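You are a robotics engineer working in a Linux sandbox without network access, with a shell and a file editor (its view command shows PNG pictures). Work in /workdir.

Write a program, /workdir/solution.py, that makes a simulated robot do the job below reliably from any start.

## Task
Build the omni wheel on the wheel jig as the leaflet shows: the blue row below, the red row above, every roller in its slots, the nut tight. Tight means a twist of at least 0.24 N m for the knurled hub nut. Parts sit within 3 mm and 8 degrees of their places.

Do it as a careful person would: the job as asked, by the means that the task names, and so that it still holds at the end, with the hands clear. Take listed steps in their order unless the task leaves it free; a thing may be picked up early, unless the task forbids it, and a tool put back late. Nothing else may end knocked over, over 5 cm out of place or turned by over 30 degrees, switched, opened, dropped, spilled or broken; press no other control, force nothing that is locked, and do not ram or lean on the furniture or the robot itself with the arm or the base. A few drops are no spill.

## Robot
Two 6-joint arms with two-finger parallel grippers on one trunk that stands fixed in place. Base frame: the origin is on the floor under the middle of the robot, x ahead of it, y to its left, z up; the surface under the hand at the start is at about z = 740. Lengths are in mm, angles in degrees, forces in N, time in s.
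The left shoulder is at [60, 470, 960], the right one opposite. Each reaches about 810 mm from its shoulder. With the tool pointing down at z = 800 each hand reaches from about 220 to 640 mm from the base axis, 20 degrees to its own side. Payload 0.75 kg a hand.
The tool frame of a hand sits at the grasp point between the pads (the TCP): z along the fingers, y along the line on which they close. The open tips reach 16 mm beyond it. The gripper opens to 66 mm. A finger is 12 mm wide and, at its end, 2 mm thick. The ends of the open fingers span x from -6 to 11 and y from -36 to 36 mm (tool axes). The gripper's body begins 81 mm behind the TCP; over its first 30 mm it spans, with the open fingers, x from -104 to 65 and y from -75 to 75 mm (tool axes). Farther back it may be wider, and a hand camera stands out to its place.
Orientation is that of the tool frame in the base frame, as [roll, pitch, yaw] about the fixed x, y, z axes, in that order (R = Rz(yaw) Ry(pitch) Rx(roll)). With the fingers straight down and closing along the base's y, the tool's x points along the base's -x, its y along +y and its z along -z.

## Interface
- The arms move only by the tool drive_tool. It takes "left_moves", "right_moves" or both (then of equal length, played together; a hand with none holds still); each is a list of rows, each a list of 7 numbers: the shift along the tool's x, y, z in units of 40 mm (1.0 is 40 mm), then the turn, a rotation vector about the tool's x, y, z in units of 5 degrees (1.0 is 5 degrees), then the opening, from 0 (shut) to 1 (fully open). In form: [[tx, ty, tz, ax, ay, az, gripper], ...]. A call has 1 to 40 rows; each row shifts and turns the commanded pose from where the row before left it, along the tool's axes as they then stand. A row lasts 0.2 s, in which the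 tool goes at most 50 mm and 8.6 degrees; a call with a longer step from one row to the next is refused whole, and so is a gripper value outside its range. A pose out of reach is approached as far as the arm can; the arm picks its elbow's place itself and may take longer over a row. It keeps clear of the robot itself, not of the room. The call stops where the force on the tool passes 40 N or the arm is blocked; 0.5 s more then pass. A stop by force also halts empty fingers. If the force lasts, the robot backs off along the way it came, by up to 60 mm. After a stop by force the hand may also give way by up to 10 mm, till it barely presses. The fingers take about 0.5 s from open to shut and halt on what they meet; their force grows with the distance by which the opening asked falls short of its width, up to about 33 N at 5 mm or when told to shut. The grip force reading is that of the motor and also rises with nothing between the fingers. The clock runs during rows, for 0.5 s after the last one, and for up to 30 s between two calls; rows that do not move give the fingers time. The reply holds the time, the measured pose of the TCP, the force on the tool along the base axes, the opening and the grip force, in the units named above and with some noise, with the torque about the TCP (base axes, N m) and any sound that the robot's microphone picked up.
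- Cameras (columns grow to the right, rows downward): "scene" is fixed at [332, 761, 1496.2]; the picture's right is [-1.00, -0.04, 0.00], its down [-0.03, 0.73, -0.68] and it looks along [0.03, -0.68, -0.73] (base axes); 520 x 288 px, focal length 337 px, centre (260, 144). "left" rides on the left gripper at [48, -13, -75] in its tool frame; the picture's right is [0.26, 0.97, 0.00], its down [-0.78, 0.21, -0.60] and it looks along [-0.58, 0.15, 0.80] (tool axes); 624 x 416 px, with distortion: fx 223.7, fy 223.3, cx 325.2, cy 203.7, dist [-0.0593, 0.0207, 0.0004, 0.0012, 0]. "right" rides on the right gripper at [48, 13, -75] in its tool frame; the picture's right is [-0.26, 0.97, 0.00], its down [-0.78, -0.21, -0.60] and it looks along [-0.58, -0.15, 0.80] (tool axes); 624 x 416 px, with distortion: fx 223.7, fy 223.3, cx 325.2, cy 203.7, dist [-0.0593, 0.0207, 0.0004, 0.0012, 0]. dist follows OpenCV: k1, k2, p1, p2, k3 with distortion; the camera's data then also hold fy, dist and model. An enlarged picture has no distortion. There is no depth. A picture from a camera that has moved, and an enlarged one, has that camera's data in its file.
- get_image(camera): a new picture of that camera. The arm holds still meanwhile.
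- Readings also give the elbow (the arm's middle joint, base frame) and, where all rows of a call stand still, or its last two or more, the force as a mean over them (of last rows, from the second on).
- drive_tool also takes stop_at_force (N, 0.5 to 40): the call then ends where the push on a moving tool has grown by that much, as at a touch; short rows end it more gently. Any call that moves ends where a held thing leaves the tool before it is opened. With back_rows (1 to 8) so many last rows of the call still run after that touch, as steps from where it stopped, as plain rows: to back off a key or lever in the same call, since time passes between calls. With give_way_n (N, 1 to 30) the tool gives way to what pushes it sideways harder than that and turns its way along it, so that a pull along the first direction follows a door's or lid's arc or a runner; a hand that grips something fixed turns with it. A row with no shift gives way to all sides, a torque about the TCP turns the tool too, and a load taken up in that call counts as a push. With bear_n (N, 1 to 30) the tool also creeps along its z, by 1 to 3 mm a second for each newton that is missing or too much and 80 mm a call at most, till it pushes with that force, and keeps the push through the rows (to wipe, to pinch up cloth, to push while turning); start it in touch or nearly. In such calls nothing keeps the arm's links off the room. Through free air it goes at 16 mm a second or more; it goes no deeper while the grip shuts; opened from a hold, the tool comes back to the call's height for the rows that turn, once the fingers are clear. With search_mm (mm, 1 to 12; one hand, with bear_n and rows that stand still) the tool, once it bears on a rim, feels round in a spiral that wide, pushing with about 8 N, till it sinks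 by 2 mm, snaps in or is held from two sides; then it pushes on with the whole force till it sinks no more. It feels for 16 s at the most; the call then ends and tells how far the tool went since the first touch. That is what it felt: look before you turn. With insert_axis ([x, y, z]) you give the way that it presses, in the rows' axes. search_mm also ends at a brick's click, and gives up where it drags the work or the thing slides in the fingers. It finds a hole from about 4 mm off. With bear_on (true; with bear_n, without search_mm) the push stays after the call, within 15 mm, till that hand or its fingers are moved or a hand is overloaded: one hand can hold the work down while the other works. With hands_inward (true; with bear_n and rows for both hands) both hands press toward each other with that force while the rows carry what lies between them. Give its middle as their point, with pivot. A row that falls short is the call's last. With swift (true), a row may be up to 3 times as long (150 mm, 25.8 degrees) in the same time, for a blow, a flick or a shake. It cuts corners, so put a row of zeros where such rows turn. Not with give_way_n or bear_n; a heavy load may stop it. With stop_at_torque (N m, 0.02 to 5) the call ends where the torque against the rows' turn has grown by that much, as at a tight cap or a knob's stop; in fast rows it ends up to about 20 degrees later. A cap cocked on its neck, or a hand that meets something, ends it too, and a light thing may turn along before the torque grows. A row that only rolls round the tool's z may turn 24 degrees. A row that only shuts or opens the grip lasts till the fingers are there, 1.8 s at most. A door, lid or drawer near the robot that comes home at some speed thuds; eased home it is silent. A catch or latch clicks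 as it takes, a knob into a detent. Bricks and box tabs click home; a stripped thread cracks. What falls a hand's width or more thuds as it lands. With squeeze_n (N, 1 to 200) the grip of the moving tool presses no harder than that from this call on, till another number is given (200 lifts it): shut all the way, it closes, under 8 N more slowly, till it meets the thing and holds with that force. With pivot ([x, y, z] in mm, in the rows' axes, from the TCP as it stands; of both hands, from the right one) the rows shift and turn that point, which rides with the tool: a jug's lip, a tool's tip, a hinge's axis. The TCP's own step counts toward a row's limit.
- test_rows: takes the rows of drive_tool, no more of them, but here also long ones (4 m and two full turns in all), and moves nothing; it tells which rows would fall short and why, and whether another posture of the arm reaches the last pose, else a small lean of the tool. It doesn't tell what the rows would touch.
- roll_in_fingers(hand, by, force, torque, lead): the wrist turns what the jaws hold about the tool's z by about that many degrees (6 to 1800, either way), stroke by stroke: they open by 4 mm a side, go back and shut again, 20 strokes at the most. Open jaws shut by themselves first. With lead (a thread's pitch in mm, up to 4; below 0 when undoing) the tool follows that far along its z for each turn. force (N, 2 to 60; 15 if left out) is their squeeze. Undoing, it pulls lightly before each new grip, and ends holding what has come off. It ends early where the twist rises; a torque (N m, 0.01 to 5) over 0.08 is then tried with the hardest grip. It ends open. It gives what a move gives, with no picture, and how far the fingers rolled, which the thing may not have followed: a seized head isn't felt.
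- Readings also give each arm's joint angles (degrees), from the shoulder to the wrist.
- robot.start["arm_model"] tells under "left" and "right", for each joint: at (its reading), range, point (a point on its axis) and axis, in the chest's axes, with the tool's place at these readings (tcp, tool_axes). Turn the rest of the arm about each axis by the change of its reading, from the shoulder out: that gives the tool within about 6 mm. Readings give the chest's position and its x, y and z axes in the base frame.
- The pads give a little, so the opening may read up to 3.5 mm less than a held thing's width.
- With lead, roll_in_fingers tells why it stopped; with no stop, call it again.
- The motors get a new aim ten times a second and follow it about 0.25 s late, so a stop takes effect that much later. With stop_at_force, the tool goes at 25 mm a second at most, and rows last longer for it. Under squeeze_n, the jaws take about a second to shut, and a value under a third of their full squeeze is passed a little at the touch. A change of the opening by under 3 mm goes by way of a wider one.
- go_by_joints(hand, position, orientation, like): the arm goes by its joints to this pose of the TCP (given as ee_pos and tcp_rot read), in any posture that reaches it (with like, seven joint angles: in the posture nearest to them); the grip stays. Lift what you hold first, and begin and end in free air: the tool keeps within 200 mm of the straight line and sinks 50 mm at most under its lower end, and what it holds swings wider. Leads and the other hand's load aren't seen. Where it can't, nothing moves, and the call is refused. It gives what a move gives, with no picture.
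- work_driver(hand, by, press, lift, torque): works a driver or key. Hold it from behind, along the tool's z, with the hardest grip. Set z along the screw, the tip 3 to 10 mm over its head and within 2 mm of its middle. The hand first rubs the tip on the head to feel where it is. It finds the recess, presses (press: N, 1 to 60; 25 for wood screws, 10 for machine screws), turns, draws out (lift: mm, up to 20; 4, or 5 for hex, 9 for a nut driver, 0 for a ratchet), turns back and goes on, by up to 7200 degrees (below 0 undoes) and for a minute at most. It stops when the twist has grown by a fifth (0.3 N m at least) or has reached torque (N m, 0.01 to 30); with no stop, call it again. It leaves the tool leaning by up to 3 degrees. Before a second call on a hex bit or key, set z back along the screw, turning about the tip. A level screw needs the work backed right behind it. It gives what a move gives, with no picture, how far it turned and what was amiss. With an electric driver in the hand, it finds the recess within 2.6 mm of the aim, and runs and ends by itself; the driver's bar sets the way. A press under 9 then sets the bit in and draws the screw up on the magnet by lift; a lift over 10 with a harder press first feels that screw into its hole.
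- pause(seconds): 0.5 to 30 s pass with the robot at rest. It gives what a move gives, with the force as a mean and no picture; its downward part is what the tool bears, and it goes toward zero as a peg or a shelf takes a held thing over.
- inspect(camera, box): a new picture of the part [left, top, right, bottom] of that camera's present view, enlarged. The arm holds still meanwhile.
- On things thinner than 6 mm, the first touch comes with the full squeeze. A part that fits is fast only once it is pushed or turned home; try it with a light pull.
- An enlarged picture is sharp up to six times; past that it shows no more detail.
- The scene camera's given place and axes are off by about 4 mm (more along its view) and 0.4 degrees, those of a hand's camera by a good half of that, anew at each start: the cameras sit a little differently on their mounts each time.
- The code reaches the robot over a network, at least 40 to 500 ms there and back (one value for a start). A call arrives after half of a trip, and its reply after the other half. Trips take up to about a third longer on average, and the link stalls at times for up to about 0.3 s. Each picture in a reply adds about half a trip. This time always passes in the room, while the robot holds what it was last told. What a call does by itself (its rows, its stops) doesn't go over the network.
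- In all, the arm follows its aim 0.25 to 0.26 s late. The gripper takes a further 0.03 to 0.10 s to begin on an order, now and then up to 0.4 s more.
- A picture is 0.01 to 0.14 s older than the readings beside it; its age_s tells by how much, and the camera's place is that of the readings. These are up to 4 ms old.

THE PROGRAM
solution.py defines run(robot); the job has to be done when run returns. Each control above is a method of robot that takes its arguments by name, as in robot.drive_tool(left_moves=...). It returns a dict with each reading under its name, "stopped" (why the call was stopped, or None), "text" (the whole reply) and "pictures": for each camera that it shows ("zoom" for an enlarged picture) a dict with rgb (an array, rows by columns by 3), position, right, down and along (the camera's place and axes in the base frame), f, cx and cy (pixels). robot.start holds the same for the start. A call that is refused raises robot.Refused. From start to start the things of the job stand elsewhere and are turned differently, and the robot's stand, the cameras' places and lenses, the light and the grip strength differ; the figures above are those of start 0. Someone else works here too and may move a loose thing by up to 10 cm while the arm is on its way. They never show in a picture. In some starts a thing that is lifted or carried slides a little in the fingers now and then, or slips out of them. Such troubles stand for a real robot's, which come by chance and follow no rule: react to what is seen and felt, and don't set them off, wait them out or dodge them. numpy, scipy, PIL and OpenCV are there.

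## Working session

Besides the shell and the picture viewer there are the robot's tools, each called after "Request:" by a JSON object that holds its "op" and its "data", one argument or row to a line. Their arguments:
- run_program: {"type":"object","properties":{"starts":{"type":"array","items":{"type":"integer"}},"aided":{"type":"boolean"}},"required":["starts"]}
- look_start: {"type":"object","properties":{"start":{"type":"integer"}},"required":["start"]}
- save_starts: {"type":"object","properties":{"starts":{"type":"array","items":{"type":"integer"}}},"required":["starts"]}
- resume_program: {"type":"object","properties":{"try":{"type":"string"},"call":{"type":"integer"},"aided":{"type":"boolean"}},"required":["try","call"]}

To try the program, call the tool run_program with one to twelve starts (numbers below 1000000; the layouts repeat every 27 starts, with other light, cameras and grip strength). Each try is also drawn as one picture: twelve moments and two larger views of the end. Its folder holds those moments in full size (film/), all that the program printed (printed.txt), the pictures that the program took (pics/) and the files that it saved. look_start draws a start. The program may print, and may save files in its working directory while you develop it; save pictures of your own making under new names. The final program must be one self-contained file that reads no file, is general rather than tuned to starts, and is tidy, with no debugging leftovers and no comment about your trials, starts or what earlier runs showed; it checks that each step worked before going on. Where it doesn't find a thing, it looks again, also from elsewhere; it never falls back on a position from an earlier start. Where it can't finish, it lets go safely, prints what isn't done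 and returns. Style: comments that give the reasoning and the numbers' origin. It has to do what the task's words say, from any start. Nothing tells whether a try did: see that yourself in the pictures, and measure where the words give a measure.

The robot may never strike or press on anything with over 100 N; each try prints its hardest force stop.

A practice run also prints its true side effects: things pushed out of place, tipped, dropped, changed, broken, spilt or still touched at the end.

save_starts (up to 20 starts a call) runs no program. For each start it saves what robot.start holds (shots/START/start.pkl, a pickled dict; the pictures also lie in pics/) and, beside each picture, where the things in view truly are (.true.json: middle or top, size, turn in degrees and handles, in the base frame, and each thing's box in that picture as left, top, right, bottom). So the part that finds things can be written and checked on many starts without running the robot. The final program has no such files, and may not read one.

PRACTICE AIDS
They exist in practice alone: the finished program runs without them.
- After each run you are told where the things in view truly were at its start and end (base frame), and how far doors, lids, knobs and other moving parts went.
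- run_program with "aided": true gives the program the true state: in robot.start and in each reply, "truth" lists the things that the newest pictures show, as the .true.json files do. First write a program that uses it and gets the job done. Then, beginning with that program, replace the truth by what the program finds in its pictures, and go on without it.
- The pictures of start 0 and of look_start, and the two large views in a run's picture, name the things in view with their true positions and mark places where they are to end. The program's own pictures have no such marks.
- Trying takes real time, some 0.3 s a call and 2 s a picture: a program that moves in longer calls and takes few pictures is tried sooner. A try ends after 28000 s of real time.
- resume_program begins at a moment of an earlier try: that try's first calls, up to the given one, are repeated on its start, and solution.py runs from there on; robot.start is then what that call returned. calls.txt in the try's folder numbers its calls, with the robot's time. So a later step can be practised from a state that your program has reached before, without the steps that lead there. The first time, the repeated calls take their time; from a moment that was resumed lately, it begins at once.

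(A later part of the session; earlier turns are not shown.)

```bash
cd /workdir && cat build.sh && wc -l parts/* && cat parts/1_geometry.py parts/2_shapes.py
```

```text
#!/bin/bash
# build.sh [extra file] : parts -> dev/lib.py ; parts (+extra) -> solution.py
cd /workdir; cat parts/*.py > dev/lib.py; cat parts/*.py $1 > solution.py
   72 parts/1_geometry.py
  108 parts/2_shapes.py
  173 parts/3_arm.py
  351 parts/4_vision.py
  704 total
"""Builds the omni wheel on its jig."""
import itertools

import cv2
import numpy as np
from scipy.linalg import block_diag
from scipy.spatial import ConvexHull
from scipy.spatial.transform import Rotation

cv2.setNumThreads(1)

TABLE = 740.0
UP = np.array([0.0, 0.0, 1.0])
inv = np.linalg.inv
norm = np.linalg.norm


# ------------------------------------------------------------------ geometry
# A pose is a 4 x 4 matrix. Lengths are in mm and angles in degrees.

def turn(axis, angle):
    """Turn about x, y or z (0, 1, 2); an array of angles gives an array of poses."""
    c, s = np.cos(np.radians(angle)), np.sin(np.radians(angle))
    pose = np.zeros(np.shape(angle) + (4, 4)) + np.eye(4)
    i, j = (axis + 1) % 3, (axis + 2) % 3
    pose[..., i, i], pose[..., i, j], pose[..., j, i], pose[..., j, j] = c, -s, s, c
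    return pose


def rx(angle):
    return turn(0, angle)


def ry(angle):
    return turn(1, angle)


def rz(angle):
    return turn(2, angle)


def shift(x=0.0, y=0.0, z=0.0):
    pose = np.eye(4)
    pose[:3, 3] = x, y, z
    return pose


def apply(pose, points):
    """Points of a body, or of an array of bodies, in the frame that the pose is given in."""
    moved = np.asarray(points, float) @ np.swapaxes(pose[..., :3, :3], -1, -2)
    return moved + (pose[:3, 3] if pose.ndim == 2 else pose[..., None, :3, 3])


def nudge(pose, step):
    """The pose shifted by step[:3] and turned about its own origin by the vector step[3:]."""
    new = shift(*(pose[:3, 3] + step[:3]))
    new[:3, :3] = cv2.Rodrigues(np.radians(step[3:]))[0] @ pose[:3, :3]
    return new


def between(a, b):
    """The step that nudges pose a to pose b."""
    spin = Rotation.from_matrix(b[:3, :3] @ a[:3, :3].T).as_rotvec(degrees=True)
    return np.r_[b[:3, 3] - a[:3, 3], spin]


def unit(vectors):
    return vectors / (norm(vectors, axis=-1, keepdims=True) + 1e-12)


def heading(vector):
    return np.degrees(np.arctan2(vector[..., 1], vector[..., 0]))


# -------------------------------------------------------------------- shapes

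class Shape:
    """A union of convex solids, each given by its corners; rims are outlines of holes in top faces."""

    def __init__(self, solids, rims=()):
        planes, self.first, edges = [], [], []
        for corners in solids:
            hull = ConvexHull(corners)
            self.first.append(len(planes))
            planes += list(np.unique(hull.equations.round(4), axis=0))
            normals = hull.equations[:, :3]
            for (i, k), j in np.ndenumerate(hull.neighbors):
                if i < j and normals[i] @ normals[j] < 0.99999:
                    edges.append([*corners[np.delete(hull.simplices[i], k)], normals[i], normals[j]])
        sharp = [n1 @ n2 < 0.6 for _, _, n1, n2 in edges]
        for rim in rims:
            edges += [[a, b, UP, UP] for a, b in zip(rim, np.roll(rim, 1, 0))]
        self.sharp = np.r_[sharp, np.ones(len(edges) - len(sharp), bool)]
        self.solids, self.planes, self.edges = solids, np.array(planes), np.array(edges)
        corners = np.concatenate(solids)
        self.middle = (corners.min(0) + corners.max(0)) / 2
        self.radius = norm(corners - self.middle, axis=1).max()

    def gap(self, points):
        """A lower bound of the points' distance from the shape; below 0 inside it."""
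        heights = points @ self.planes[:, :3].T + self.planes[:, 3]
        return np.maximum.reduceat(heights, self.first, axis=1).min(1)

    def hit(self, eye, rays):
        """How many times its own length each ray runs till it meets the shape (inf: never)."""
        slope = rays @ self.planes[:, :3].T + 1e-12
        run = -(self.planes[:, :3] @ eye + self.planes[:, 3]) / slope
        enter = np.maximum.reduceat(np.where(slope < 0, run, -np.inf), self.first, axis=1)
        leave = np.minimum.reduceat(np.where(slope > 0, run, np.inf), self.first, axis=1)
        return np.where((enter < leave) & (leave > 0), enter, np.inf).min(1)

    def outline(self, eye, count):
        """Points on the edges that an eye sees, and their outward normals across the line of sight."""
        a, b, n1, n2 = self.edges.transpose(1, 0, 2)
        front1, front2 = ((eye - a) * n1).sum(1) > 0, ((eye - a) * n2).sum(1) > 0
        used = np.flatnonzero((front1 != front2) | (front1 & self.sharp))
        lengths = norm(b - a, axis=1)[used]
        at = np.interp((np.arange(count) + 0.5) / count, np.r_[0, np.cumsum(lengths)] / lengths.sum(),
                       np.arange(len(used) + 1))
        i = used[at.astype(int)]
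        points, out = a[i] + (b - a)[i] * (at % 1)[:, None], unit(n1[i] + n2[i])
        normals = unit(np.cross((b - a)[i], points - eye))
        normals *= np.where((normals * out).sum(1) < 0, -1, 1)[:, None]
        seen = self.hit(eye, points + 0.15 * np.where((front1 != front2)[i, None], normals, out) - eye) > 1
        return points[seen], normals[seen]


def box(xs, ys, zs):
    return np.array(list(itertools.product(xs, ys, zs)), float)


def rings(*levels, sides=24):
    """The corners of a round body, from (radius, z) pairs."""
    return np.concatenate([apply(rz(np.arange(sides) * 360 / sides), [[r, 0, z]])[:, 0] for r, z in levels])


def hexagons(*levels, by=0):
    """The corners of a six-sided body with a flat toward x, from (width across flats, z) pairs."""
    return apply(rz(30 + by), rings(*[(width / 3 ** 0.5, z) for width, z in levels], sides=6))


def star(thick):
    """A disc's plate: a six-sided core and six arms out to 48 mm, with a roller's pocket toward x."""
    arc = apply(rz(np.linspace(16.5, 43.5, 4)), [[48, 0, 0]])[:, 0]
    arm = np.r_[arc, [[26, 13.65, 0]], apply(rz(60), [[26, -13.65, 0]])]
    arm = np.r_[arm, arm + thick * UP]
    return [hexagons((54, 0), (54, thick))] + [apply(rz(60 * k), arm) for k in range(6)]


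# The sizes were measured in enlarged pictures. A frame lies in the middle of the thing's foot;
# a roller's lies in its centre, with x along the pins. The red discs' holes are turned by 30 degrees.
SHAPES = {
    "jig": Shape([box((-52, 52), (-52, 52), (0, 10)), rings((26, 5), (26, 34), sides=36)],
                 [hexagons((40, 34), by=30)]),
    "tray": Shape([box((-90, 90), (-96, 96), (0, 8))]),
    "board": Shape([box((-90, 90), (-90, 90), (0, 5))]
                   + [rings((r, 1), (r, top)) + post for post in box((-63, 63), (-63, 63), (0,))
                      for r, top in ((19, 13), (9, 21))]),
    "stand": Shape([box((-20, 20), (-20, 20), (0, 5)), rings((12, 1), (12, 14)), rings((7, 1), (7, 18))]),
    "hub": Shape([hexagons((35.7, 0), (35.7, 9)), hexagons((22, 1), (22, 56.3), (17.5, 59)),
                  rings((7, 50), (7, 65)), rings((7.9, 63), (7.9, 70.7), (6.7, 72))],
                 [rings((4, 72)), rings((6.7, 72))]),
    "blue disc": Shape(star(10), [hexagons((22.8, 10))]),
    "red disc": Shape(star(10), [hexagons((22.8, 10), by=30)]),
    "blue cover": Shape(star(4.8) + [rings((19, 1), (19, 15))], [hexagons((22.6, 15))]),
    "red cover": Shape(star(4.8) + [rings((19, 1), (19, 15))], [hexagons((22.6, 15), by=30)]),
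    "washer": Shape([rings((18, 0), (18, 4), sides=36)], [rings((8.9, 4))]),
    "nut": Shape([rings((16.7, 0), (16.7, 12.3), sides=36)], [rings((8.9, 12.3))]),
    "roller": Shape([apply(ry(90), rings((9, -11.8), (10.5, -6), (11.1, 0), (10.5, 6), (9, 11.8), sides=20)),
                     apply(ry(90), rings((2, -17.3), (2, 17.3), sides=10))]),
}
FIXTURES = ("jig", "tray", "board", "stand")

# A finger's cross-sections from the tip back: z, x from and to, y from and to beyond the opening.
FINGER = np.array([(16.5, -2.5, 8, 0, 1.5), (-30, -19, 25, 4, 26), (-48, -27, 35, 5, 29), (-72, -24, 38, 5, 29)])


def finger(side, width, sections):
    corners = np.concatenate([box((x0, x1), (y0, y1), (z,)) for z, x0, x1, y0, y1 in sections])
    return (corners + [0, width / 2, 0]) * [1, side, 1]
```

```bash
cd /workdir && cat parts/3_arm.py
```

```text
# ---------------------------------------------------------------------- arms
# Link lengths, axes and ranges are those of robot.start["arm_model"]. Its third joint is
# fixed and left out; the left arm counts three of its joints the other way round.
AXES = (2, 1, 1, 2, 1, 2)
CRANK, FOREARM, HAND = 59.55, 300.0, 199.75
LINKS = (shift(), shift(), shift(CRANK, 0, 300), shift(z=FOREARM), shift(), shift(z=HAND))
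UPPER_ARM = np.hypot(CRANK, 300)
OPEN = 66.0
# The joints' ranges, narrowed so that the wrist keeps off its singular, straight posture.
LOWEST = np.array([-120, -60, 26, -100, 18, -168])
HIGHEST = np.array([120, 68, 150, 100, 122, 168])


class Trouble(Exception):
    """A step did not work; the caller looks at the table again and starts it anew."""


class Arm:
    """One arm with its camera. Poses are true ones, that is, after the calibration."""

    def __init__(self, robot, side):
        self.robot, self.side = robot, side
        self.hand = 1 if side == "left" else -1
        self.shoulder = np.array([60.0, 470.0 * self.hand, 960.0])
        self.signs = np.array([-self.hand, 1, 1, -self.hand, 1, -self.hand])
        # Errors of the joints' zeros (6), the camera's mount (6) and the shoulder's place (6).
        self.errors = np.zeros(18)
        self.opening = OPEN
        self.aim = self.command = None
        self.read(robot.start)
        self.mount = inv(self.frames(self.q, False)[-1]) @ camera_pose(robot.start["pictures"][side])

    def base(self, true):
        return nudge(shift(*self.shoulder), self.errors[12:] * true)

    def frames(self, q, true=True):
        """The links' poses at the joint readings q: as they are, or as the robot takes them to be."""
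        frames = [self.base(true)]
        for link, axis, angle in zip(LINKS, AXES, (q + self.errors[:6] * true).T):
            frames.append(frames[-1] @ link @ turn(axis, angle))
        return frames[1:]

    def joints(self, pose, true=True):
        """The joint readings at a tool pose or an array of them, with the elbow up."""
        pose = inv(self.base(true)) @ pose
        wrist = pose[..., :3, 3] - HAND * pose[..., :3, 2]
        cosine = ((wrist ** 2).sum(-1) - UPPER_ARM ** 2 - FOREARM ** 2) / (2 * UPPER_ARM * FOREARM)
        bend, crank = np.arccos(np.clip(cosine, -1, 1)), np.arctan2(CRANK, 300)
        lift = np.arctan2(FOREARM * np.sin(bend), UPPER_ARM + FOREARM * np.cos(bend))
        shoulder = np.arctan2(norm(wrist[..., :2], axis=-1), wrist[..., 2]) - lift - crank
        m = ry(-np.degrees(shoulder + bend + crank)) @ rz(-heading(wrist)) @ pose
        angles = (np.radians(heading(wrist)), shoulder, bend + crank,
                  np.arctan2(m[..., 1, 2], m[..., 0, 2]), np.arccos(np.clip(m[..., 2, 2], -1, 1)),
                  np.arctan2(m[..., 2, 1], -m[..., 2, 0]))
        return np.degrees(np.stack(angles, -1)) - self.errors[:6] * true

    def spare(self, pose):
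        """Degrees left to the nearest joint limit; below 0 the pose is out of reach."""
        q = self.joints(pose)
        return np.minimum(q - LOWEST, HIGHEST - q).min(-1)

    def camera(self, q):
        return self.frames(q)[-1] @ nudge(self.mount, self.errors[6:12])

    def jacobian(self, q, true=True):
        frames = self.frames(q, true)
        axes = np.array([frame[:3, axis] for frame, axis in zip(frames, AXES)])
        levers = frames[-1][:3, 3] - np.array(frames)[:, :3, 3]
        return np.r_[np.radians(np.cross(axes, levers)).T, axes.T]

    @property
    def pose(self):
        return self.frames(self.q)[-1]

    def read(self, reply):
        """Take in a reply. Its angles are rounded to 0.1 degrees (1 mm); the tool's place refines them."""
        self.reply = reply
        self.width = reply[self.side + "_gripper_width"]
        q = np.delete(reply[self.side + "_joint angles"], 2) * self.signs
        miss = reply[self.side + "_ee_pos"] - self.frames(q, False)[-1][:3, 3]
        lever = self.jacobian(q, False)[:3]
        self.q = q + lever.T @ np.linalg.solve(lever @ lever.T + 3 * np.eye(3), miss)

    def start_at(self, q):
        """Go to joint angles by an absolute move, after which the commanded pose is known."""
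        self.aim, self.command = q, self.frames(q, False)[-1]
        angles = Rotation.from_matrix(self.command[:3, :3]).as_euler("xyz", degrees=True)
        self.read(self.robot.go_by_joints(
            hand=self.side, position=self.command[:3, 3].tolist(), orientation=angles.tolist(),
            like=np.insert(q * self.signs, 2, 0).tolist()))

    def drive(self, aims, **options):
        """Command a run of joint angles, one a row. Returns why the robot stopped, or None."""
        for first in range(0, len(aims), 40):
            rows = []
            for self.aim in aims[first:first + 40]:
                target = self.frames(self.aim, False)[-1]
                step = between(np.eye(4), inv(self.command) @ target) / [40, 40, 40, 5, 5, 5]
                step = step.round(5)
                self.command = self.command @ nudge(np.eye(4), step * [40, 40, 40, 5, 5, 5])
                rows.append(step.tolist() + [self.opening / OPEN])
            self.read(self.robot.drive_tool(**{self.side + "_moves": rows}, **options))
            if self.reply["stopped"]:
                # After a stop the robot commands the pose that it measures.
                self.aim, self.command = self.q, self.frames(self.q, False)[-1]
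                return self.reply["stopped"]
        return None

    def lag(self, q, way):
        """How far the aim must lie from q for the joints to stop there, coming that way (+1 or -1)."""
        reach = norm(self.frames(q)[4][:2, 3] - self.shoulder[:2]) / 550
        return np.array([0, -1.3 * reach, -0.25, 0, -0.2, 0]) + way * [0.08, 0.7 * reach, 0.2, 0.1, 0.15, 0.2]

    def follow(self, path, speed=1.0, **options):
        """Move through joint postures, leading each joint by its sag and friction."""
        aims, last = [self.aim], self.q
        for q in path:
            aim = q + self.lag(q, np.clip((q - last) / 0.3, -1, 1))
            change = np.abs(aim - aims[-1])
            # At speed 1 a row keeps under the limits of 50 mm and 8.6 degrees.
            rows = int(max(change @ [13, 13, 9, 3.5, 3.5, 0] / 48, change.sum() / 8.4) / speed) + 1
            aims += list(np.linspace(aims[-1], aim, rows + 1)[1:])
            last = q
        return self.drive(aims[1:], **options)

    def settle(self, target, across=0.6, upward=1.2, tries=12):
        """Correct the pose by the readings till the tool is within these mm of the target."""
        for _ in range(tries):
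            miss = between(self.pose, target)
            level = abs(miss[2]) < upward and norm(miss[3:5]) < 1.2
            if level and norm(miss[:2]) < across and abs(miss[5]) < 1:
                return True
            lever = self.jacobian(self.q)
            if level and norm(miss[:2]) < 2.5:
                # The wrist has the least friction, so it alone makes the last correction.
                step = np.r_[0, 0, 0, np.linalg.solve(lever[[0, 1, 5], 3:], miss[[0, 1, 5]])]
            else:
                step = self.joints(target) - self.q
            aim = self.aim + np.where(np.abs(step) > 0.4, step, 0.7 * step)
            if abs(step[1]) > 0.1:
                edge = self.q[1] + step[1] + self.lag(self.q, 0.8 * np.sign(step))[1]
                aim[1] = max(aim[1], edge) if step[1] > 0 else min(aim[1], edge)
            rows = int(np.abs(aim - self.aim).sum() / 1.5) + 1
            if self.drive(list(np.linspace(self.aim, aim, rows + 1)[1:])):
                raise Trouble(self.reply["stopped"])
        return False


def camera_pose(picture):
    pose = shift(*picture["position"])
    axes = np.array([picture["right"], picture["down"], picture["along"]]).T
    pose[:3, :3] = Rotation.from_matrix(axes).as_matrix()
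    return pose


def gaze(arm, point, distance, lean, sway, roll):
    """The tool pose that shows a point in the upper part of the picture, clear of the fingers."""
    pose = rz(heading(point - arm.shoulder)) @ rx(sway) @ ry(180 - lean) @ rz(roll)
    return shift(*point) @ pose @ shift(*-apply(arm.mount @ rx(25), [0, 0, distance]))


PARKED = np.array([0.0, -20, 110, 0, 90, 0])
SURVEY = [(340, 470, 330, 0, 0, 70), (480, 480, 260, -10, 25, -20), (600, 440, 330, 15, 0, -90),
          (600, 300, 280, 5, -25, 0), (470, 330, 360, 0, 15, 100), (340, 310, 270, -20, -20, 20),
          (340, 160, 330, -5, 25, -70), (470, 180, 280, 20, 0, -140), (600, 150, 330, 25, -20, -50),
          (590, 0, 330, 25, 15, 20), (470, 20, 280, 25, -15, 120), (340, 0, 330, 10, 10, 50)]


def survey_poses(arm):
    return [gaze(arm, np.array([x, (y if arm.hand>0 else 0.8*y) * arm.hand, TABLE]), distance, lean, sway * arm.hand, roll * arm.hand)
            for x, y, distance, lean, sway, roll in SURVEY]
```

```bash
cd /workdir && cat parts/4_vision.py
```

```text
# -------------------------------------------------------------------- seeing

def sample(image, pixels):
    """The image between its pixels; 0 outside of it."""
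    flat = np.ascontiguousarray(pixels, np.float32).reshape(-1, 2)
    padded = np.resize(flat, (len(flat) // 1000 + 1, 1000, 2))     # remap takes no longer sides than 32767
    values = cv2.remap(image, padded, None, cv2.INTER_LINEAR)
    return values.reshape(padded.size // 2, -1)[:len(flat)].reshape(pixels.shape[:-1] + image.shape[2:])


class View:
    """An enlarged (so undistorted) picture of a hand camera, with the posture that it was taken in."""

    def __init__(self, arm, picture):
        self.arm, self.rgb, self.f = arm, picture["rgb"], picture["f"]
        self.centre = np.array([picture["cx"], picture["cy"]]) - 0.5
        self.q = arm.joints(camera_pose(picture) @ inv(arm.mount), False)
        self.update()
        # The pixels that the hand's own fingers leave free.
        self.free = np.zeros(self.rgb.shape[:2], np.uint8)
        self.free[3:-3, 3:-3] = 1
        self.fields = {}
        for side, first in itertools.product((-1, 1), (0, 1)):
            corners = self.pixels(apply(self.tool, finger(side, arm.width, FINGER[first:first + 2])))
            outline = cv2.convexHull(corners.round().astype(np.int32))
            cv2.fillConvexPoly(self.free, outline, 0)
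            cv2.polylines(self.free, [outline], True, 0, int(self.f / 40) + 2)

    def update(self):
        self.tool, self.pose = self.arm.frames(self.q)[-1], self.arm.camera(self.q)
        self.eye = self.pose[:3, 3]

    def pixels(self, points):
        local = (points - self.eye) @ self.pose[:3, :3]
        return local[..., :2] / np.maximum(local[..., 2:], 1) * self.f + self.centre

    def edge_field(self, blur):
        """The direction of the edge at each pixel as a vector of twice its angle; clear edges reach length 1."""
        if blur not in self.fields:
            tones = cv2.GaussianBlur(np.sqrt(self.rgb.astype(np.float32)), (0, 0), 0.5 * blur)
            dx, dy = [cv2.Sobel(tones, -1, *order, scale=(1 + blur) / 8) for order in ((1, 0), (0, 1))]
            xx, yy, xy = [cv2.transform(product, np.ones((1, 3))) for product in (dx * dx, dy * dy, dx * dy)]
            self.fields = {blur: (np.dstack([xx - yy, 2 * xy]) / (xx + yy + 0.8)[..., None] * 1000).astype(np.int16)}
        return self.fields[blur]

    def from_above(self, grid):
        """The picture as if seen from straight above on a level grid, and where it shows that grid."""
        pixels = self.pixels(grid)
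        steep = norm(grid[..., :2] - self.eye[:2], axis=-1) < 1.5 * (self.eye[2] - grid[..., 2])
        return sample(self.rgb, pixels), (sample(self.free, pixels) > 0) & steep


BENCH = (240, 760, -520, 660)


def level_grid(area, z, step):
    x, y = np.meshgrid(np.arange(area[0], area[1], step), np.arange(area[2], area[3], step))
    return np.dstack([x, y, np.full(x.shape, z)]).astype(np.float32)


ERROR_SIZE = np.array([2, 2, 2, 3, 3, 3, 2, 2, 2, 0.25, 0.25, 0.25, 0.5, 0.5, 0.5, 0.4, 0.4, 0.01])


def calibrate_roughly(arms, views):
    """Fit the arms' errors so that the features of the table fall together in all views."""
    grid, sift, found = level_grid(BENCH, TABLE + 10, 1.25), cv2.SIFT_create(500, contrastThreshold=0.02), []
    for view in views:
        image, shown = view.from_above(grid)
        spots, marks = sift.detectAndCompute(image[..., 1].copy(), cv2.erode(shown.astype(np.uint8), np.ones((13, 13))))
        if len(spots) > 2:
            places = sample(grid, np.array([spot.pt for spot in spots]))
            found.append((views.index(view), places, marks, np.array([spot.angle for spot in spots])))
    pairs, rays = [], []
    for (i, here, marks, angles), (j, there, others, turns) in itertools.combinations(found, 2):
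        apart = np.sqrt(np.maximum((marks ** 2).sum(1)[:, None] + (others ** 2).sum(1) - 2 * marks @ others.T, 0))
        apart[norm(here[:, None] - there, axis=2) > 90] = 400
        apart[np.cos(np.radians(angles[:, None] - turns)) < 0.9] = 400
        for a, (b, second) in enumerate(np.argsort(apart, axis=1)[:, :2]):
            if apart[a, b] < min(230, 0.7 * apart[a, second]):
                pairs.append((i, j))
                rays.append((apply(inv(views[i].pose), here[a]), apply(inv(views[j].pose), there[b])))
    pairs, rays = np.array(pairs), np.array(rays)

    def misses(errors):
        for arm, own in zip(arms, errors.reshape(2, -1)):
            arm.errors = own * ERROR_SIZE
        for view in views:
            view.update()
        poses = np.array([view.pose for view in views])[pairs]
        slopes = np.einsum("nkij,nkj->nki", poses[..., :3, :3], rays)
        slopes /= slopes[..., 2:]
        places = poses[..., :3, 3] + slopes * (TABLE + 10 - poses[..., 2:3, 3])
        miss, parallax = places[:, 0] - places[:, 1], slopes[:, 0] - slopes[:, 1]
        # A feature may lie some 10 mm above or below the grid, which shifts it along the parallax.
        along = (miss * unit(parallax)).sum(1) / np.hypot(1, 10 * norm(parallax, axis=1))
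        return np.c_[along, np.cross(miss, unit(parallax))[:, 2]]

    errors = np.zeros(2 * len(ERROR_SIZE))
    for scale in (20, 10, 6, 4, 3, 2, 1.5, 1.2, 1, 1):
        miss = misses(errors)
        slope = np.array([(misses(errors + 0.01 * one) - miss).ravel() / 0.01 for one in np.eye(len(errors))])
        weight = np.repeat(1 / (scale ** 2 + (miss ** 2).sum(1)), 2) / 3
        errors -= np.linalg.solve(slope * weight @ slope.T + np.eye(len(errors)), slope * weight @ miss.ravel() + errors)
    miss = norm(misses(errors), axis=1)
    return len(miss), np.median(miss)


class Thing:
    """A part or a fixture, with its pose as last seen."""

    def __init__(self, name, pose):
        self.name, self.shape, self.pose = name, SHAPES[name], pose
        self.mounted = False
        self.expect(20, 3, 10)

    def expect(self, across, upward, tilt, pose=None):
        """Tell the next fit how far the thing may be from this pose: in mm, mm and degrees."""
        self.expected = self.pose = self.pose if pose is None else pose
        axis = self.pose[:3, 0 if self.name == "roller" else 2]
        self.firmness = np.diag(np.array([across, across, upward, tilt, tilt, 10.0]) ** -2)
        if self.name in ("roller", "washer", "nut"):
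            self.firmness[3:, 3:] += 10 * np.outer(axis, axis)      # no picture shows a round part's spin

    @property
    def middle(self):
        return apply(self.pose, self.shape.middle)

    def gap(self, points):
        return self.shape.gap(apply(inv(self.pose), points))


def visible_edges(thing, view, others, count):
    """The thing's edge points and normals (base frame) that neither the fingers nor other things hide."""
    points, normals = thing.shape.outline(apply(inv(thing.pose), view.eye), count)
    points, normals = apply(thing.pose, points), normals @ thing.pose[:3, :3].T
    shown = sample(view.free, view.pixels(points)) > 0
    sight = unit(thing.middle - view.eye)
    for other in others:
        if other is not thing and norm(np.cross(other.middle - view.eye, sight)) < other.shape.radius + thing.shape.radius:
            local = apply(inv(other.pose), np.r_[[view.eye], points])
            shown &= other.shape.hit(local[0], local[1:] - local[0]) > 0.985
    return points[shown], normals[shown]


def measure(thing, view, others, reach):
    """Find the picture's edges within `reach` mm of the thing's.

    Gives the thing's points (its own frame) and, for each, the plane through the lens and the
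    edge that was found (camera frame), with the size of a pixel there.
    """
    points, normals = visible_edges(thing, view, others, 240)
    pixel = norm(thing.middle - view.eye) / view.f
    if len(points) < 12:
        return None
    step = max(pixel / 2, reach / 12)
    offsets = np.arange(-int(reach / step) - 5, int(reach / step) + 6) * step
    along = unit(np.cross(normals, points - view.eye))
    lines = points[:, None] + offsets[:, None] * normals[:, None]
    tones = sum(sample(view.rgb, view.pixels(lines + k * step * along[:, None])).astype(np.float32) for k in (-2, 0, 2))
    tones = np.sqrt(cv2.blur(tones, (3, 1)))
    strength = norm(tones[:, 2:] - tones[:, :-2], axis=2)
    left, middle, right = strength[:, :-2], strength[:, 1:-1], strength[:, 2:]
    worth = np.sqrt(middle) * (middle > np.maximum(left, right)) * np.exp(-(offsets[2:-2] / offsets[-1]) ** 2)
    best = np.arange(len(points)), worth.argmax(1)
    left, middle, right = left[best], middle[best], right[best]
    offset = offsets[2:-2][best[1]] + step * (right - left) / np.maximum(4 * middle - 2 * left - 2 * right, 1e-6)
    planes = unit(np.cross(points + offset[:, None] * normals - view.eye, along))
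    found = (worth[best] > 0) & (middle > 0.5)
    return apply(inv(thing.pose), points[found]), planes[found] @ view.pose[:3, :3], pixel


def camera_slopes(view):
    """How the camera of a view moves with each of its arm's errors."""
    arm, errors, steps = view.arm, view.arm.errors, []
    for one in np.eye(len(errors)):
        arm.errors = errors + 0.01 * one
        steps.append(between(view.pose, arm.camera(view.q)) / 0.01)
    arm.errors = errors
    return np.array(steps).T


def adjust(sights, others, reaches, arms=()):
    """Fit things' poses, and the errors of `arms`, to the edges in the pictures.

    sights lists (thing, view) pairs. Each round looks for edges within the next of `reaches`.
    """
    things, views = [list(dict.fromkeys(column)) for column in zip(*sights)]
    size = 6 * len(things) + 18 * len(arms)
    columns = dict(zip(things, np.arange(6 * len(things)).reshape(-1, 6)))
    columns.update(zip(arms, np.arange(6 * len(things), size).reshape(-1, 18)))
    for reach in reaches:
        edges = [(thing, view, measure(thing, view, others, reach)) for thing, view in sights]
        slopes = {view: camera_slopes(view) for view in views if view.arm in arms}
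        for _ in range(3):
            matrix = block_diag(*[thing.firmness for thing in things], *[np.diag(ERROR_SIZE ** -2)] * len(arms))
            pull = matrix @ np.concatenate([between(thing.expected, thing.pose) for thing in things]
                                           + [arm.errors for arm in arms])
            adjust.last = []
            for thing, view, found in edges:
                if found is None or len(found[0]) < 12:
                    continue
                points, planes = apply(thing.pose, found[0]), found[1] @ view.pose[:3, :3].T
                miss = ((points - view.eye) * planes).sum(1)
                slope, used = np.c_[planes, np.radians(np.cross(points - thing.pose[:3, 3], planes))], columns[thing]
                if view in slopes:
                    lens = -np.c_[planes, np.radians(np.cross(points - view.eye, planes))]
                    slope, used = np.c_[slope, lens @ slopes[view]], np.r_[used, columns[view.arm]]
                # Stray edges lose their weight; neighbouring points err alike, so twelve count as one.
                scale = max(np.hypot(0.2, 0.4 * found[2]), 1.3 * np.median(np.abs(miss)))
                weight = (1 + (miss / scale) ** 2 / 2) ** -2 / scale ** 2 / 12
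                matrix[np.ix_(used, used)] += slope.T * weight @ slope
                pull[used] += slope.T @ (weight * miss)
                adjust.last.append((thing, view, miss, found))
            step = -np.linalg.solve(matrix, pull)
            for thing in things:
                thing.pose = nudge(thing.pose, step[columns[thing]])
            for arm in arms:
                arm.errors = arm.errors + step[columns[arm]]
            for view in slopes:
                view.update()
    return matrix


def agreement(thing, views, others, shifts=np.zeros((1, 3))):
    """The share of the thing's outline that lies on like-turned edges in the views, for each of its shifts."""
    total, count = np.zeros(len(shifts)), 10
    for view in views:
        points, normals = visible_edges(thing, view, others, int(40 + 1.5 * thing.shape.radius))
        if len(points):
            along = unit(np.cross(normals, points - view.eye))
            dx, dy = unit(view.pixels(points + along) - view.pixels(points)).T
            blur = 2 ** round(np.log2(max(view.f / norm(thing.middle - view.eye), 1)))
            field = sample(view.edge_field(blur), view.pixels(points + shifts[:, None]))
            total += (field[..., 0] @ (dy * dy - dx * dx) - field[..., 1] @ (2 * dx * dy)) / 1000
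            count += len(points)
    return total / count


def best_views(views, point, count):
    """The views that show a point largest and from highest above."""
    showing = [view for view in views if sample(view.free, view.pixels(point + box((-9, 9), (-9, 9), (0,)))).all()]
    return sorted(showing, key=lambda view: norm(point - view.eye) ** 3 / view.f / (view.eye[2] - point[2]) ** 2)[:count]


def seek(thing, views, others, span, rises, turns):
    """Try the thing in each of these turns at all places within `span` mm; keep the best and give its agreement."""
    steps = np.linspace(-span, span, 2 * int(span / 1.6) + 1)
    shifts, origin, trials = box(steps, steps, rises), thing.pose, []
    for spin in turns:
        thing.pose = nudge(origin, np.r_[0.0, 0, 0, spin])
        scores = agreement(thing, views, others, shifts)
        trials.append((scores.max(), shift(*shifts[scores.argmax()]) @ thing.pose))
    score, thing.pose = max(trials, key=lambda trial: trial[0])
    return score


def ground(things, place):
    """The height of the table, or of the fixture on it, at a place."""
    heights = [TABLE]
    for thing in things:
        if thing.name in FIXTURES:
            above = apply(inv(thing.pose), [*place[:2], TABLE + 100])
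            heights.append(TABLE + 100 - thing.shape.hit(above, -UP[None])[0])
    return max(heights)


class Overview:
    """The table from above: the median of several views, so that glints and tall things fade."""

    def __init__(self, views, area=BENCH):
        self.views, self.grid = views, level_grid(area, TABLE + 12, 2.0)
        images, shown = map(np.array, zip(*[view.from_above(self.grid) for view in views]))
        images[~shown] = 255
        middle = np.maximum(shown.sum(0) - 1, 0) // 2
        self.rgb = np.take_along_axis(np.sort(images, 0), middle[None, ..., None], 0)[0].astype(np.float32)
        self.shown = shown.any(0)
        # Most of the picture is table top; colours count relative to it, whatever the light.
        tones = np.log((self.rgb + 8) / (np.median(self.rgb[self.shown], 0) + 8)) * self.shown[..., None]
        self.light, self.red, self.blue = tones.max(2), tones[..., 0] - tones[..., 1], tones[..., 2] - tones[..., 0]
        self.odd = np.clip(np.abs(self.blue) * 2 + np.abs(self.red) * 2 + np.abs(tones[..., 1]), 0, 1)

    def likely_places(self, name):
        """Where a thing of this name may lie, going by colour and size."""
        def share(mask, across):
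            disc = cv2.getStructuringElement(cv2.MORPH_ELLIPSE, (across // 2 | 1,) * 2).astype(np.float32)
            return cv2.filter2D(mask.astype(np.float32), -1, disc / disc.sum(), borderType=cv2.BORDER_CONSTANT)

        blue, red = self.blue > 1.2, self.red > 0.4
        dark = (self.light < -0.2) & ~blue & ~red
        if name == "roller":
            cue, spacing, count = share(dark * np.minimum(-self.light, 1), 18) - 0.3, 13, 90
        elif name == "jig":
            cue, spacing, count = share(dark, 110) - share(dark, 180), 40, 3
        elif name in ("tray", "board"):
            grey = (self.blue > 0.35) & ~dark | red
            cue, spacing, count = share(grey, 200) - share(grey, 280), 60, 5
        elif name in ("hub", "washer", "nut"):
            cue, spacing, count = np.abs(share(self.odd, 38) - share(self.odd, 62)) * (share(dark, 18) < 0.8) - 0.02, 16, 60
        else:
            cue, spacing, count = share(blue if "blue" in name else red, 70) - 0.3, 50, 3
        places = []
        while cue.max() > 0 and len(places) < count:
            row, column = np.unravel_index(cue.argmax(), cue.shape)
            places.append(self.grid[row, column].astype(float))
            cv2.circle(cue, (int(column), int(row)), spacing // 2, 0, -1)
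        return places


# For each kind: how far to search round a likely place (mm), its symmetry and the step of the turns (degrees).
SEARCH = {"jig": (10, 180, 4), "tray": (24, 180, 3), "board": (24, 90, 3), "hub": (10, 60, 10), "disc": (7, 60, 5),
          "cover": (7, 60, 5), "washer": (10, 1, 1), "nut": (10, 1, 1), "roller": (7, 180, 15)}


def lies_flat(thing, others):
    """Whether the thing is on the bare table, too far from anything to lean on it."""
    foot = np.array([[*thing.pose[:2, 3], TABLE + 3]])
    return all(other.gap(foot)[0] > min(thing.shape.radius, 50) for other in others if other.name in FIXTURES)


def find(name, overview, others, count=1):
    """The things of this name that the overview's pictures show, apart from the known ones; the best first."""
    span, symmetry, step = SEARCH[name.split()[-1]]
    trials, found = [], []
    for place in overview.likely_places(name):
        thing = Thing(name, shift(*place[:2], TABLE + (11 if name == "roller" else 0)))
        if any(other.gap(place[None] + 2 * UP)[0] < 0 for other in others if other.name not in ("board", "stand")):
            continue
        rises = {0} if name in FIXTURES else {0, min(round(ground(others, place) - TABLE), 13)}
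        rises |= {14} if name == "washer" else {6, 13} if " " in name else set()
        views = best_views(overview.views, thing.middle, 12 if name in FIXTURES else 6)
        if views:
            score = seek(thing, views, (), span, sorted(rises), box([0], [0], np.arange(0, symmetry, step)))
            trials.append((score, thing))
    trials = sorted(trials, key=lambda trial: -trial[0])[:2 * count + 3]
    for _, thing in trials:
        views = best_views(overview.views, thing.middle, 10)
        if name in FIXTURES or name != "washer" and lies_flat(thing, others):
            thing.expect(20, 1.5, 1)
        else:
            seek(thing, views, others, 3.3, (-4, -2, 0, 2, 4), box((-7, 0, 7), (-7, 0, 7), [0]))
            thing.expect(20, 4, 8)
        adjust([(thing, view) for view in views], others, (3, 2, 1.5))
        thing.score = agreement(thing, views, others)[0]
    find.all = sorted([round(thing.score, 2) for _, thing in trials])[::-1]
    for thing in sorted([thing for _, thing in trials], key=lambda thing: -thing.score):
        if all(norm(thing.middle - other.middle) > 19 for other in found):
            found.append(thing)
    find.next = found[count].score if len(found) > count else 0
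    return found[:count]
```

```bash
cd /workdir && cat dev/off.py dev/logw.py dev/t_find.py dev/t_survey.py
```

```text
import sys,pickle,time,json,glob;sys.path.insert(0,'/workdir/dev')
import lib
from lib import *
from logw import *
np.set_printoptions(precision=2,suppress=True,linewidth=200)
def replay(d,pics=True):
    L=load(d,pics);arms={s:Arm(Fake(L[0][2]),s) for s in('left','right')};views=[]
    for i,(n,kw,r) in enumerate(L):
        if n=='inspect' and kw['camera'] in arms:
            if 'rgb' in r['pictures']['zoom']:
                v=View(arms[kw['camera']],r['pictures']['zoom']);v.n=i;v.truth=r.get('truth');views.append(v)
        elif 'left_ee_pos' in r:
            for a in arms.values(): a.read(r)
    return list(arms.values()),views,L
def truth(s):
    D={}
    for f in glob.glob(f'/workdir/shots/{s%27}/pics/*.true.json'):
        for t in json.load(open(f))['things']: D[(t['name'],tuple(t['centre']))]=t
    return list(D.values())
def save(name,im): cv2.imwrite(name,np.ascontiguousarray(im[...,::-1]))
def tile(ims,cols,sc=1):
    h=max(i.shape[0] for i in ims);w=max(i.shape[1] for i in ims);M=np.zeros((h*((len(ims)+cols-1)//cols),w*cols,3),np.uint8)
    for k,i in enumerate(ims): M[k//cols*h:k//cols*h+i.shape[0],k%cols*w:k%cols*w+i.shape[1]]=i
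    return cv2.resize(M,None,fx=sc,fy=sc,interpolation=cv2.INTER_AREA)
def mosaic(views,z=748,step=1.5):
    g=level_grid(BENCH,z,step);S=[]
    for v in views:
        im,ok=v.from_above(g);im=im.astype(np.float32);im[~ok]=np.nan;S.append(im)
    import warnings;warnings.simplefilter('ignore')
    return np.nan_to_num(np.nanmedian(S,0)).astype(np.uint8)[::-1]
def draw(view,things,others=(),n=260,up=1):
    im=cv2.resize(view.rgb,None,fx=up,fy=up,interpolation=cv2.INTER_CUBIC)
    for t in things:
        P,N=visible_edges(t,view,others,n);o=[1]*len(P)
        for (u,v),oo in zip((view.pixels(P)+.5)*up-.5,o):
            if 0<=u<im.shape[1]-1 and 0<=v<im.shape[0]-1: im[int(round(v)),int(round(u))]=(0,255,0) if oo else (255,0,255)
    return im
def crop(view,thing,things=None,size=400,margin=1.15,n=260,others=()):
    import copy
    c=view.pixels(thing.middle);C=view.pixels(apply(thing.pose,np.concatenate(thing.shape.solids)));c=(C.min(0)+C.max(0))/2;r=np.abs(C-c).max()*margin;k=size/2/r
    M=np.array([[k,0,size/2-k*c[0]],[0,k,size/2-k*c[1]]]);v=copy.copy(view)
    v.rgb=cv2.warpAffine(view.rgb,M,(size,size),flags=cv2.INTER_CUBIC);v.free=cv2.warpAffine(view.free,M,(size,size));v.f=view.f*k;v.centre=view.centre*k+M[:,2]
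    return draw(v,[thing] if things is None else things,others,n)
import pickle
class Log:
    """wraps robot; keeps replies without pixels (pics are in pics/NNN_cam.png)"""
    def __init__(s,robot):
        s._r=robot; s.start=robot.start; s.Refused=robot.Refused; s.n=0; s.f=open('log.pkl','wb'); s.put('start',{},robot.start)
    def put(s,n,kw,r):
        r=dict(r); r['pictures']={c:{k:v for k,v in p.items() if k!='rgb'} for c,p in r.get('pictures',{}).items()}
        pickle.dump((n,kw,r),s.f); s.f.flush()
    def __getattr__(s,n):
        def f(**kw):
            s.n+=1
            try: r=getattr(s._r,n)(**kw)
            except s.Refused as e: s.put(n,kw,{'text':'REFUSED '+str(e)}); raise
            s.put(n,kw,r); return r
        return f
def load(d,pics=True):
    import cv2
    out=[];f=open(d+'/log.pkl','rb')
    while True:
        try: out.append(pickle.load(f))
        except EOFError: break
    if pics:
        import glob
        F=sorted(glob.glob(d+'/pics/*_zoom.png'),key=lambda f:int(f.split('/')[-1].split('_')[0]))
        Z=[(i,r['pictures']['zoom']) for i,(n,kw,r) in enumerate(out) if n=='inspect' and 'zoom' in r['pictures']]
        if F and F[0].split('/')[-1].startswith('000'): F=F[1:]
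        for (i,p),f in zip(Z,F):
            p['file']=f
            if pics is True or i in pics: p['rgb']=cv2.imread(f)[...,::-1].copy()
    return out
class Fake:
    def __init__(s,start): s.start=start
import sys;sys.path.insert(0,'/workdir/dev')
from off import *
ims=[]
for d in sys.argv[1:]:
    s=int(d.split('start')[-1]);arms,views,L=replay(d);views=views[:48];t0=time.time()
    calibrate_roughly(arms,views[::2]);ov=Overview(views);th=[];txt=''
    for n in ('jig','tray','board','blue disc','red disc','blue cover','red cover','hub','washer','nut','roller'):
        t=time.time();f=find(n,ov,th,12 if n=='roller' else 1);th+=f
        txt+=' %s %s/%.2f'%(n[0]+n.split()[-1][:3],','.join('%.2f'%x.score for x in f[-3:]),find.next)+('(%.0fs)'%(time.time()-t) if time.time()-t>2 else '')
    TR=truth(s);P=np.array([t['centre'] for t in TR]);nm=lambda n:n.replace('slotted ','').replace('cover disc','cover').replace('hexagon ','').replace('rubber ','')
    Q=np.array([min([x.middle for x in th if x.name==nm(t['name'])]+[np.zeros(3)],key=lambda m:norm(m-t['centre'])) for t in TR])
    A,_=cv2.estimateAffinePartial2D(P[:,:2].copy(),Q[:,:2].copy(),method=cv2.LMEDS);P[:,:2]=np.c_[P[:,:2],np.ones(len(P))]@A.T;e=Q-P
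    print(s,'%.0fs'%(time.time()-t0),txt,'\n    dz %.1f'%np.median(e[:,2]),[(t['name'],t['centre'],x.round(1).tolist()) for t,x in zip(TR,e) if norm(x)>4])
    im=ov.rgb.astype(np.uint8).copy()
    for x in th:
        for S in x.shape.solids: cv2.polylines(im,[cv2.convexHull(((apply(x.pose,S)[:,:2]-[BENCH[0],BENCH[2]])/2).round().astype(np.int32))],True,(0,255,0) if x.name!='nut' else(255,0,255))
    ims.append(im[::-1])
save('/tmp/m1.png',tile(ims,6))

import sys,os,pickle; sys.path.insert(0,'/workdir/dev')
from logw import Log
def run(robot):
    robot=Log(robot)
    arms=[Arm(robot,s) for s in('right','left')]
    for a in arms: a.start_at(PARKED)
    for a in arms:
        for T in survey_poses(a):
            q=a.joints(T)
            a.follow([q,q,q][:1]); robot.pause(seconds=0.5)
            robot.inspect(camera=a.side,box=[0,0,624,416]); robot.inspect(camera=a.side,box=[156,0,468,208])
        a.follow([PARKED])
    if os.getcwd().endswith(('start1','start2')):
        rng=np.random.default_rng(0);out=[]
        a.follow([a.joints(shift(450,150,930)@rz(-40)@ry(170))])
        for i in range(14):
            while True:
                T=shift(rng.uniform(400,560),rng.uniform(0,200),850)@rz(-40)@rx(rng.uniform(-20,20))@ry(180-rng.uniform(0,35))@rz(rng.uniform(-90,90))
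                if a.spare(T)>0 and a.spare(shift(z=40)@T)>0: break
            a.follow([a.joints(shift(z=40)@T)]);o=[between(a.pose,shift(z=40)@T)]
            a.follow([a.joints(shift(z=6)@T)],0.25);o.append(between(a.pose,shift(z=6)@T))
            n=robot.n;ok=a.settle(T);n=robot.n-n;o.append(between(a.pose,T))
            dq=a.joints(shift(z=-5)@T)-a.joints(T);a.drive([a.aim+dq*k/3 for k in(1,2,3)]);o.append(between(a.pose,shift(z=-5)@T))
            out.append((n,ok,o))
        pickle.dump(out,open('out.pkl','wb'))
```

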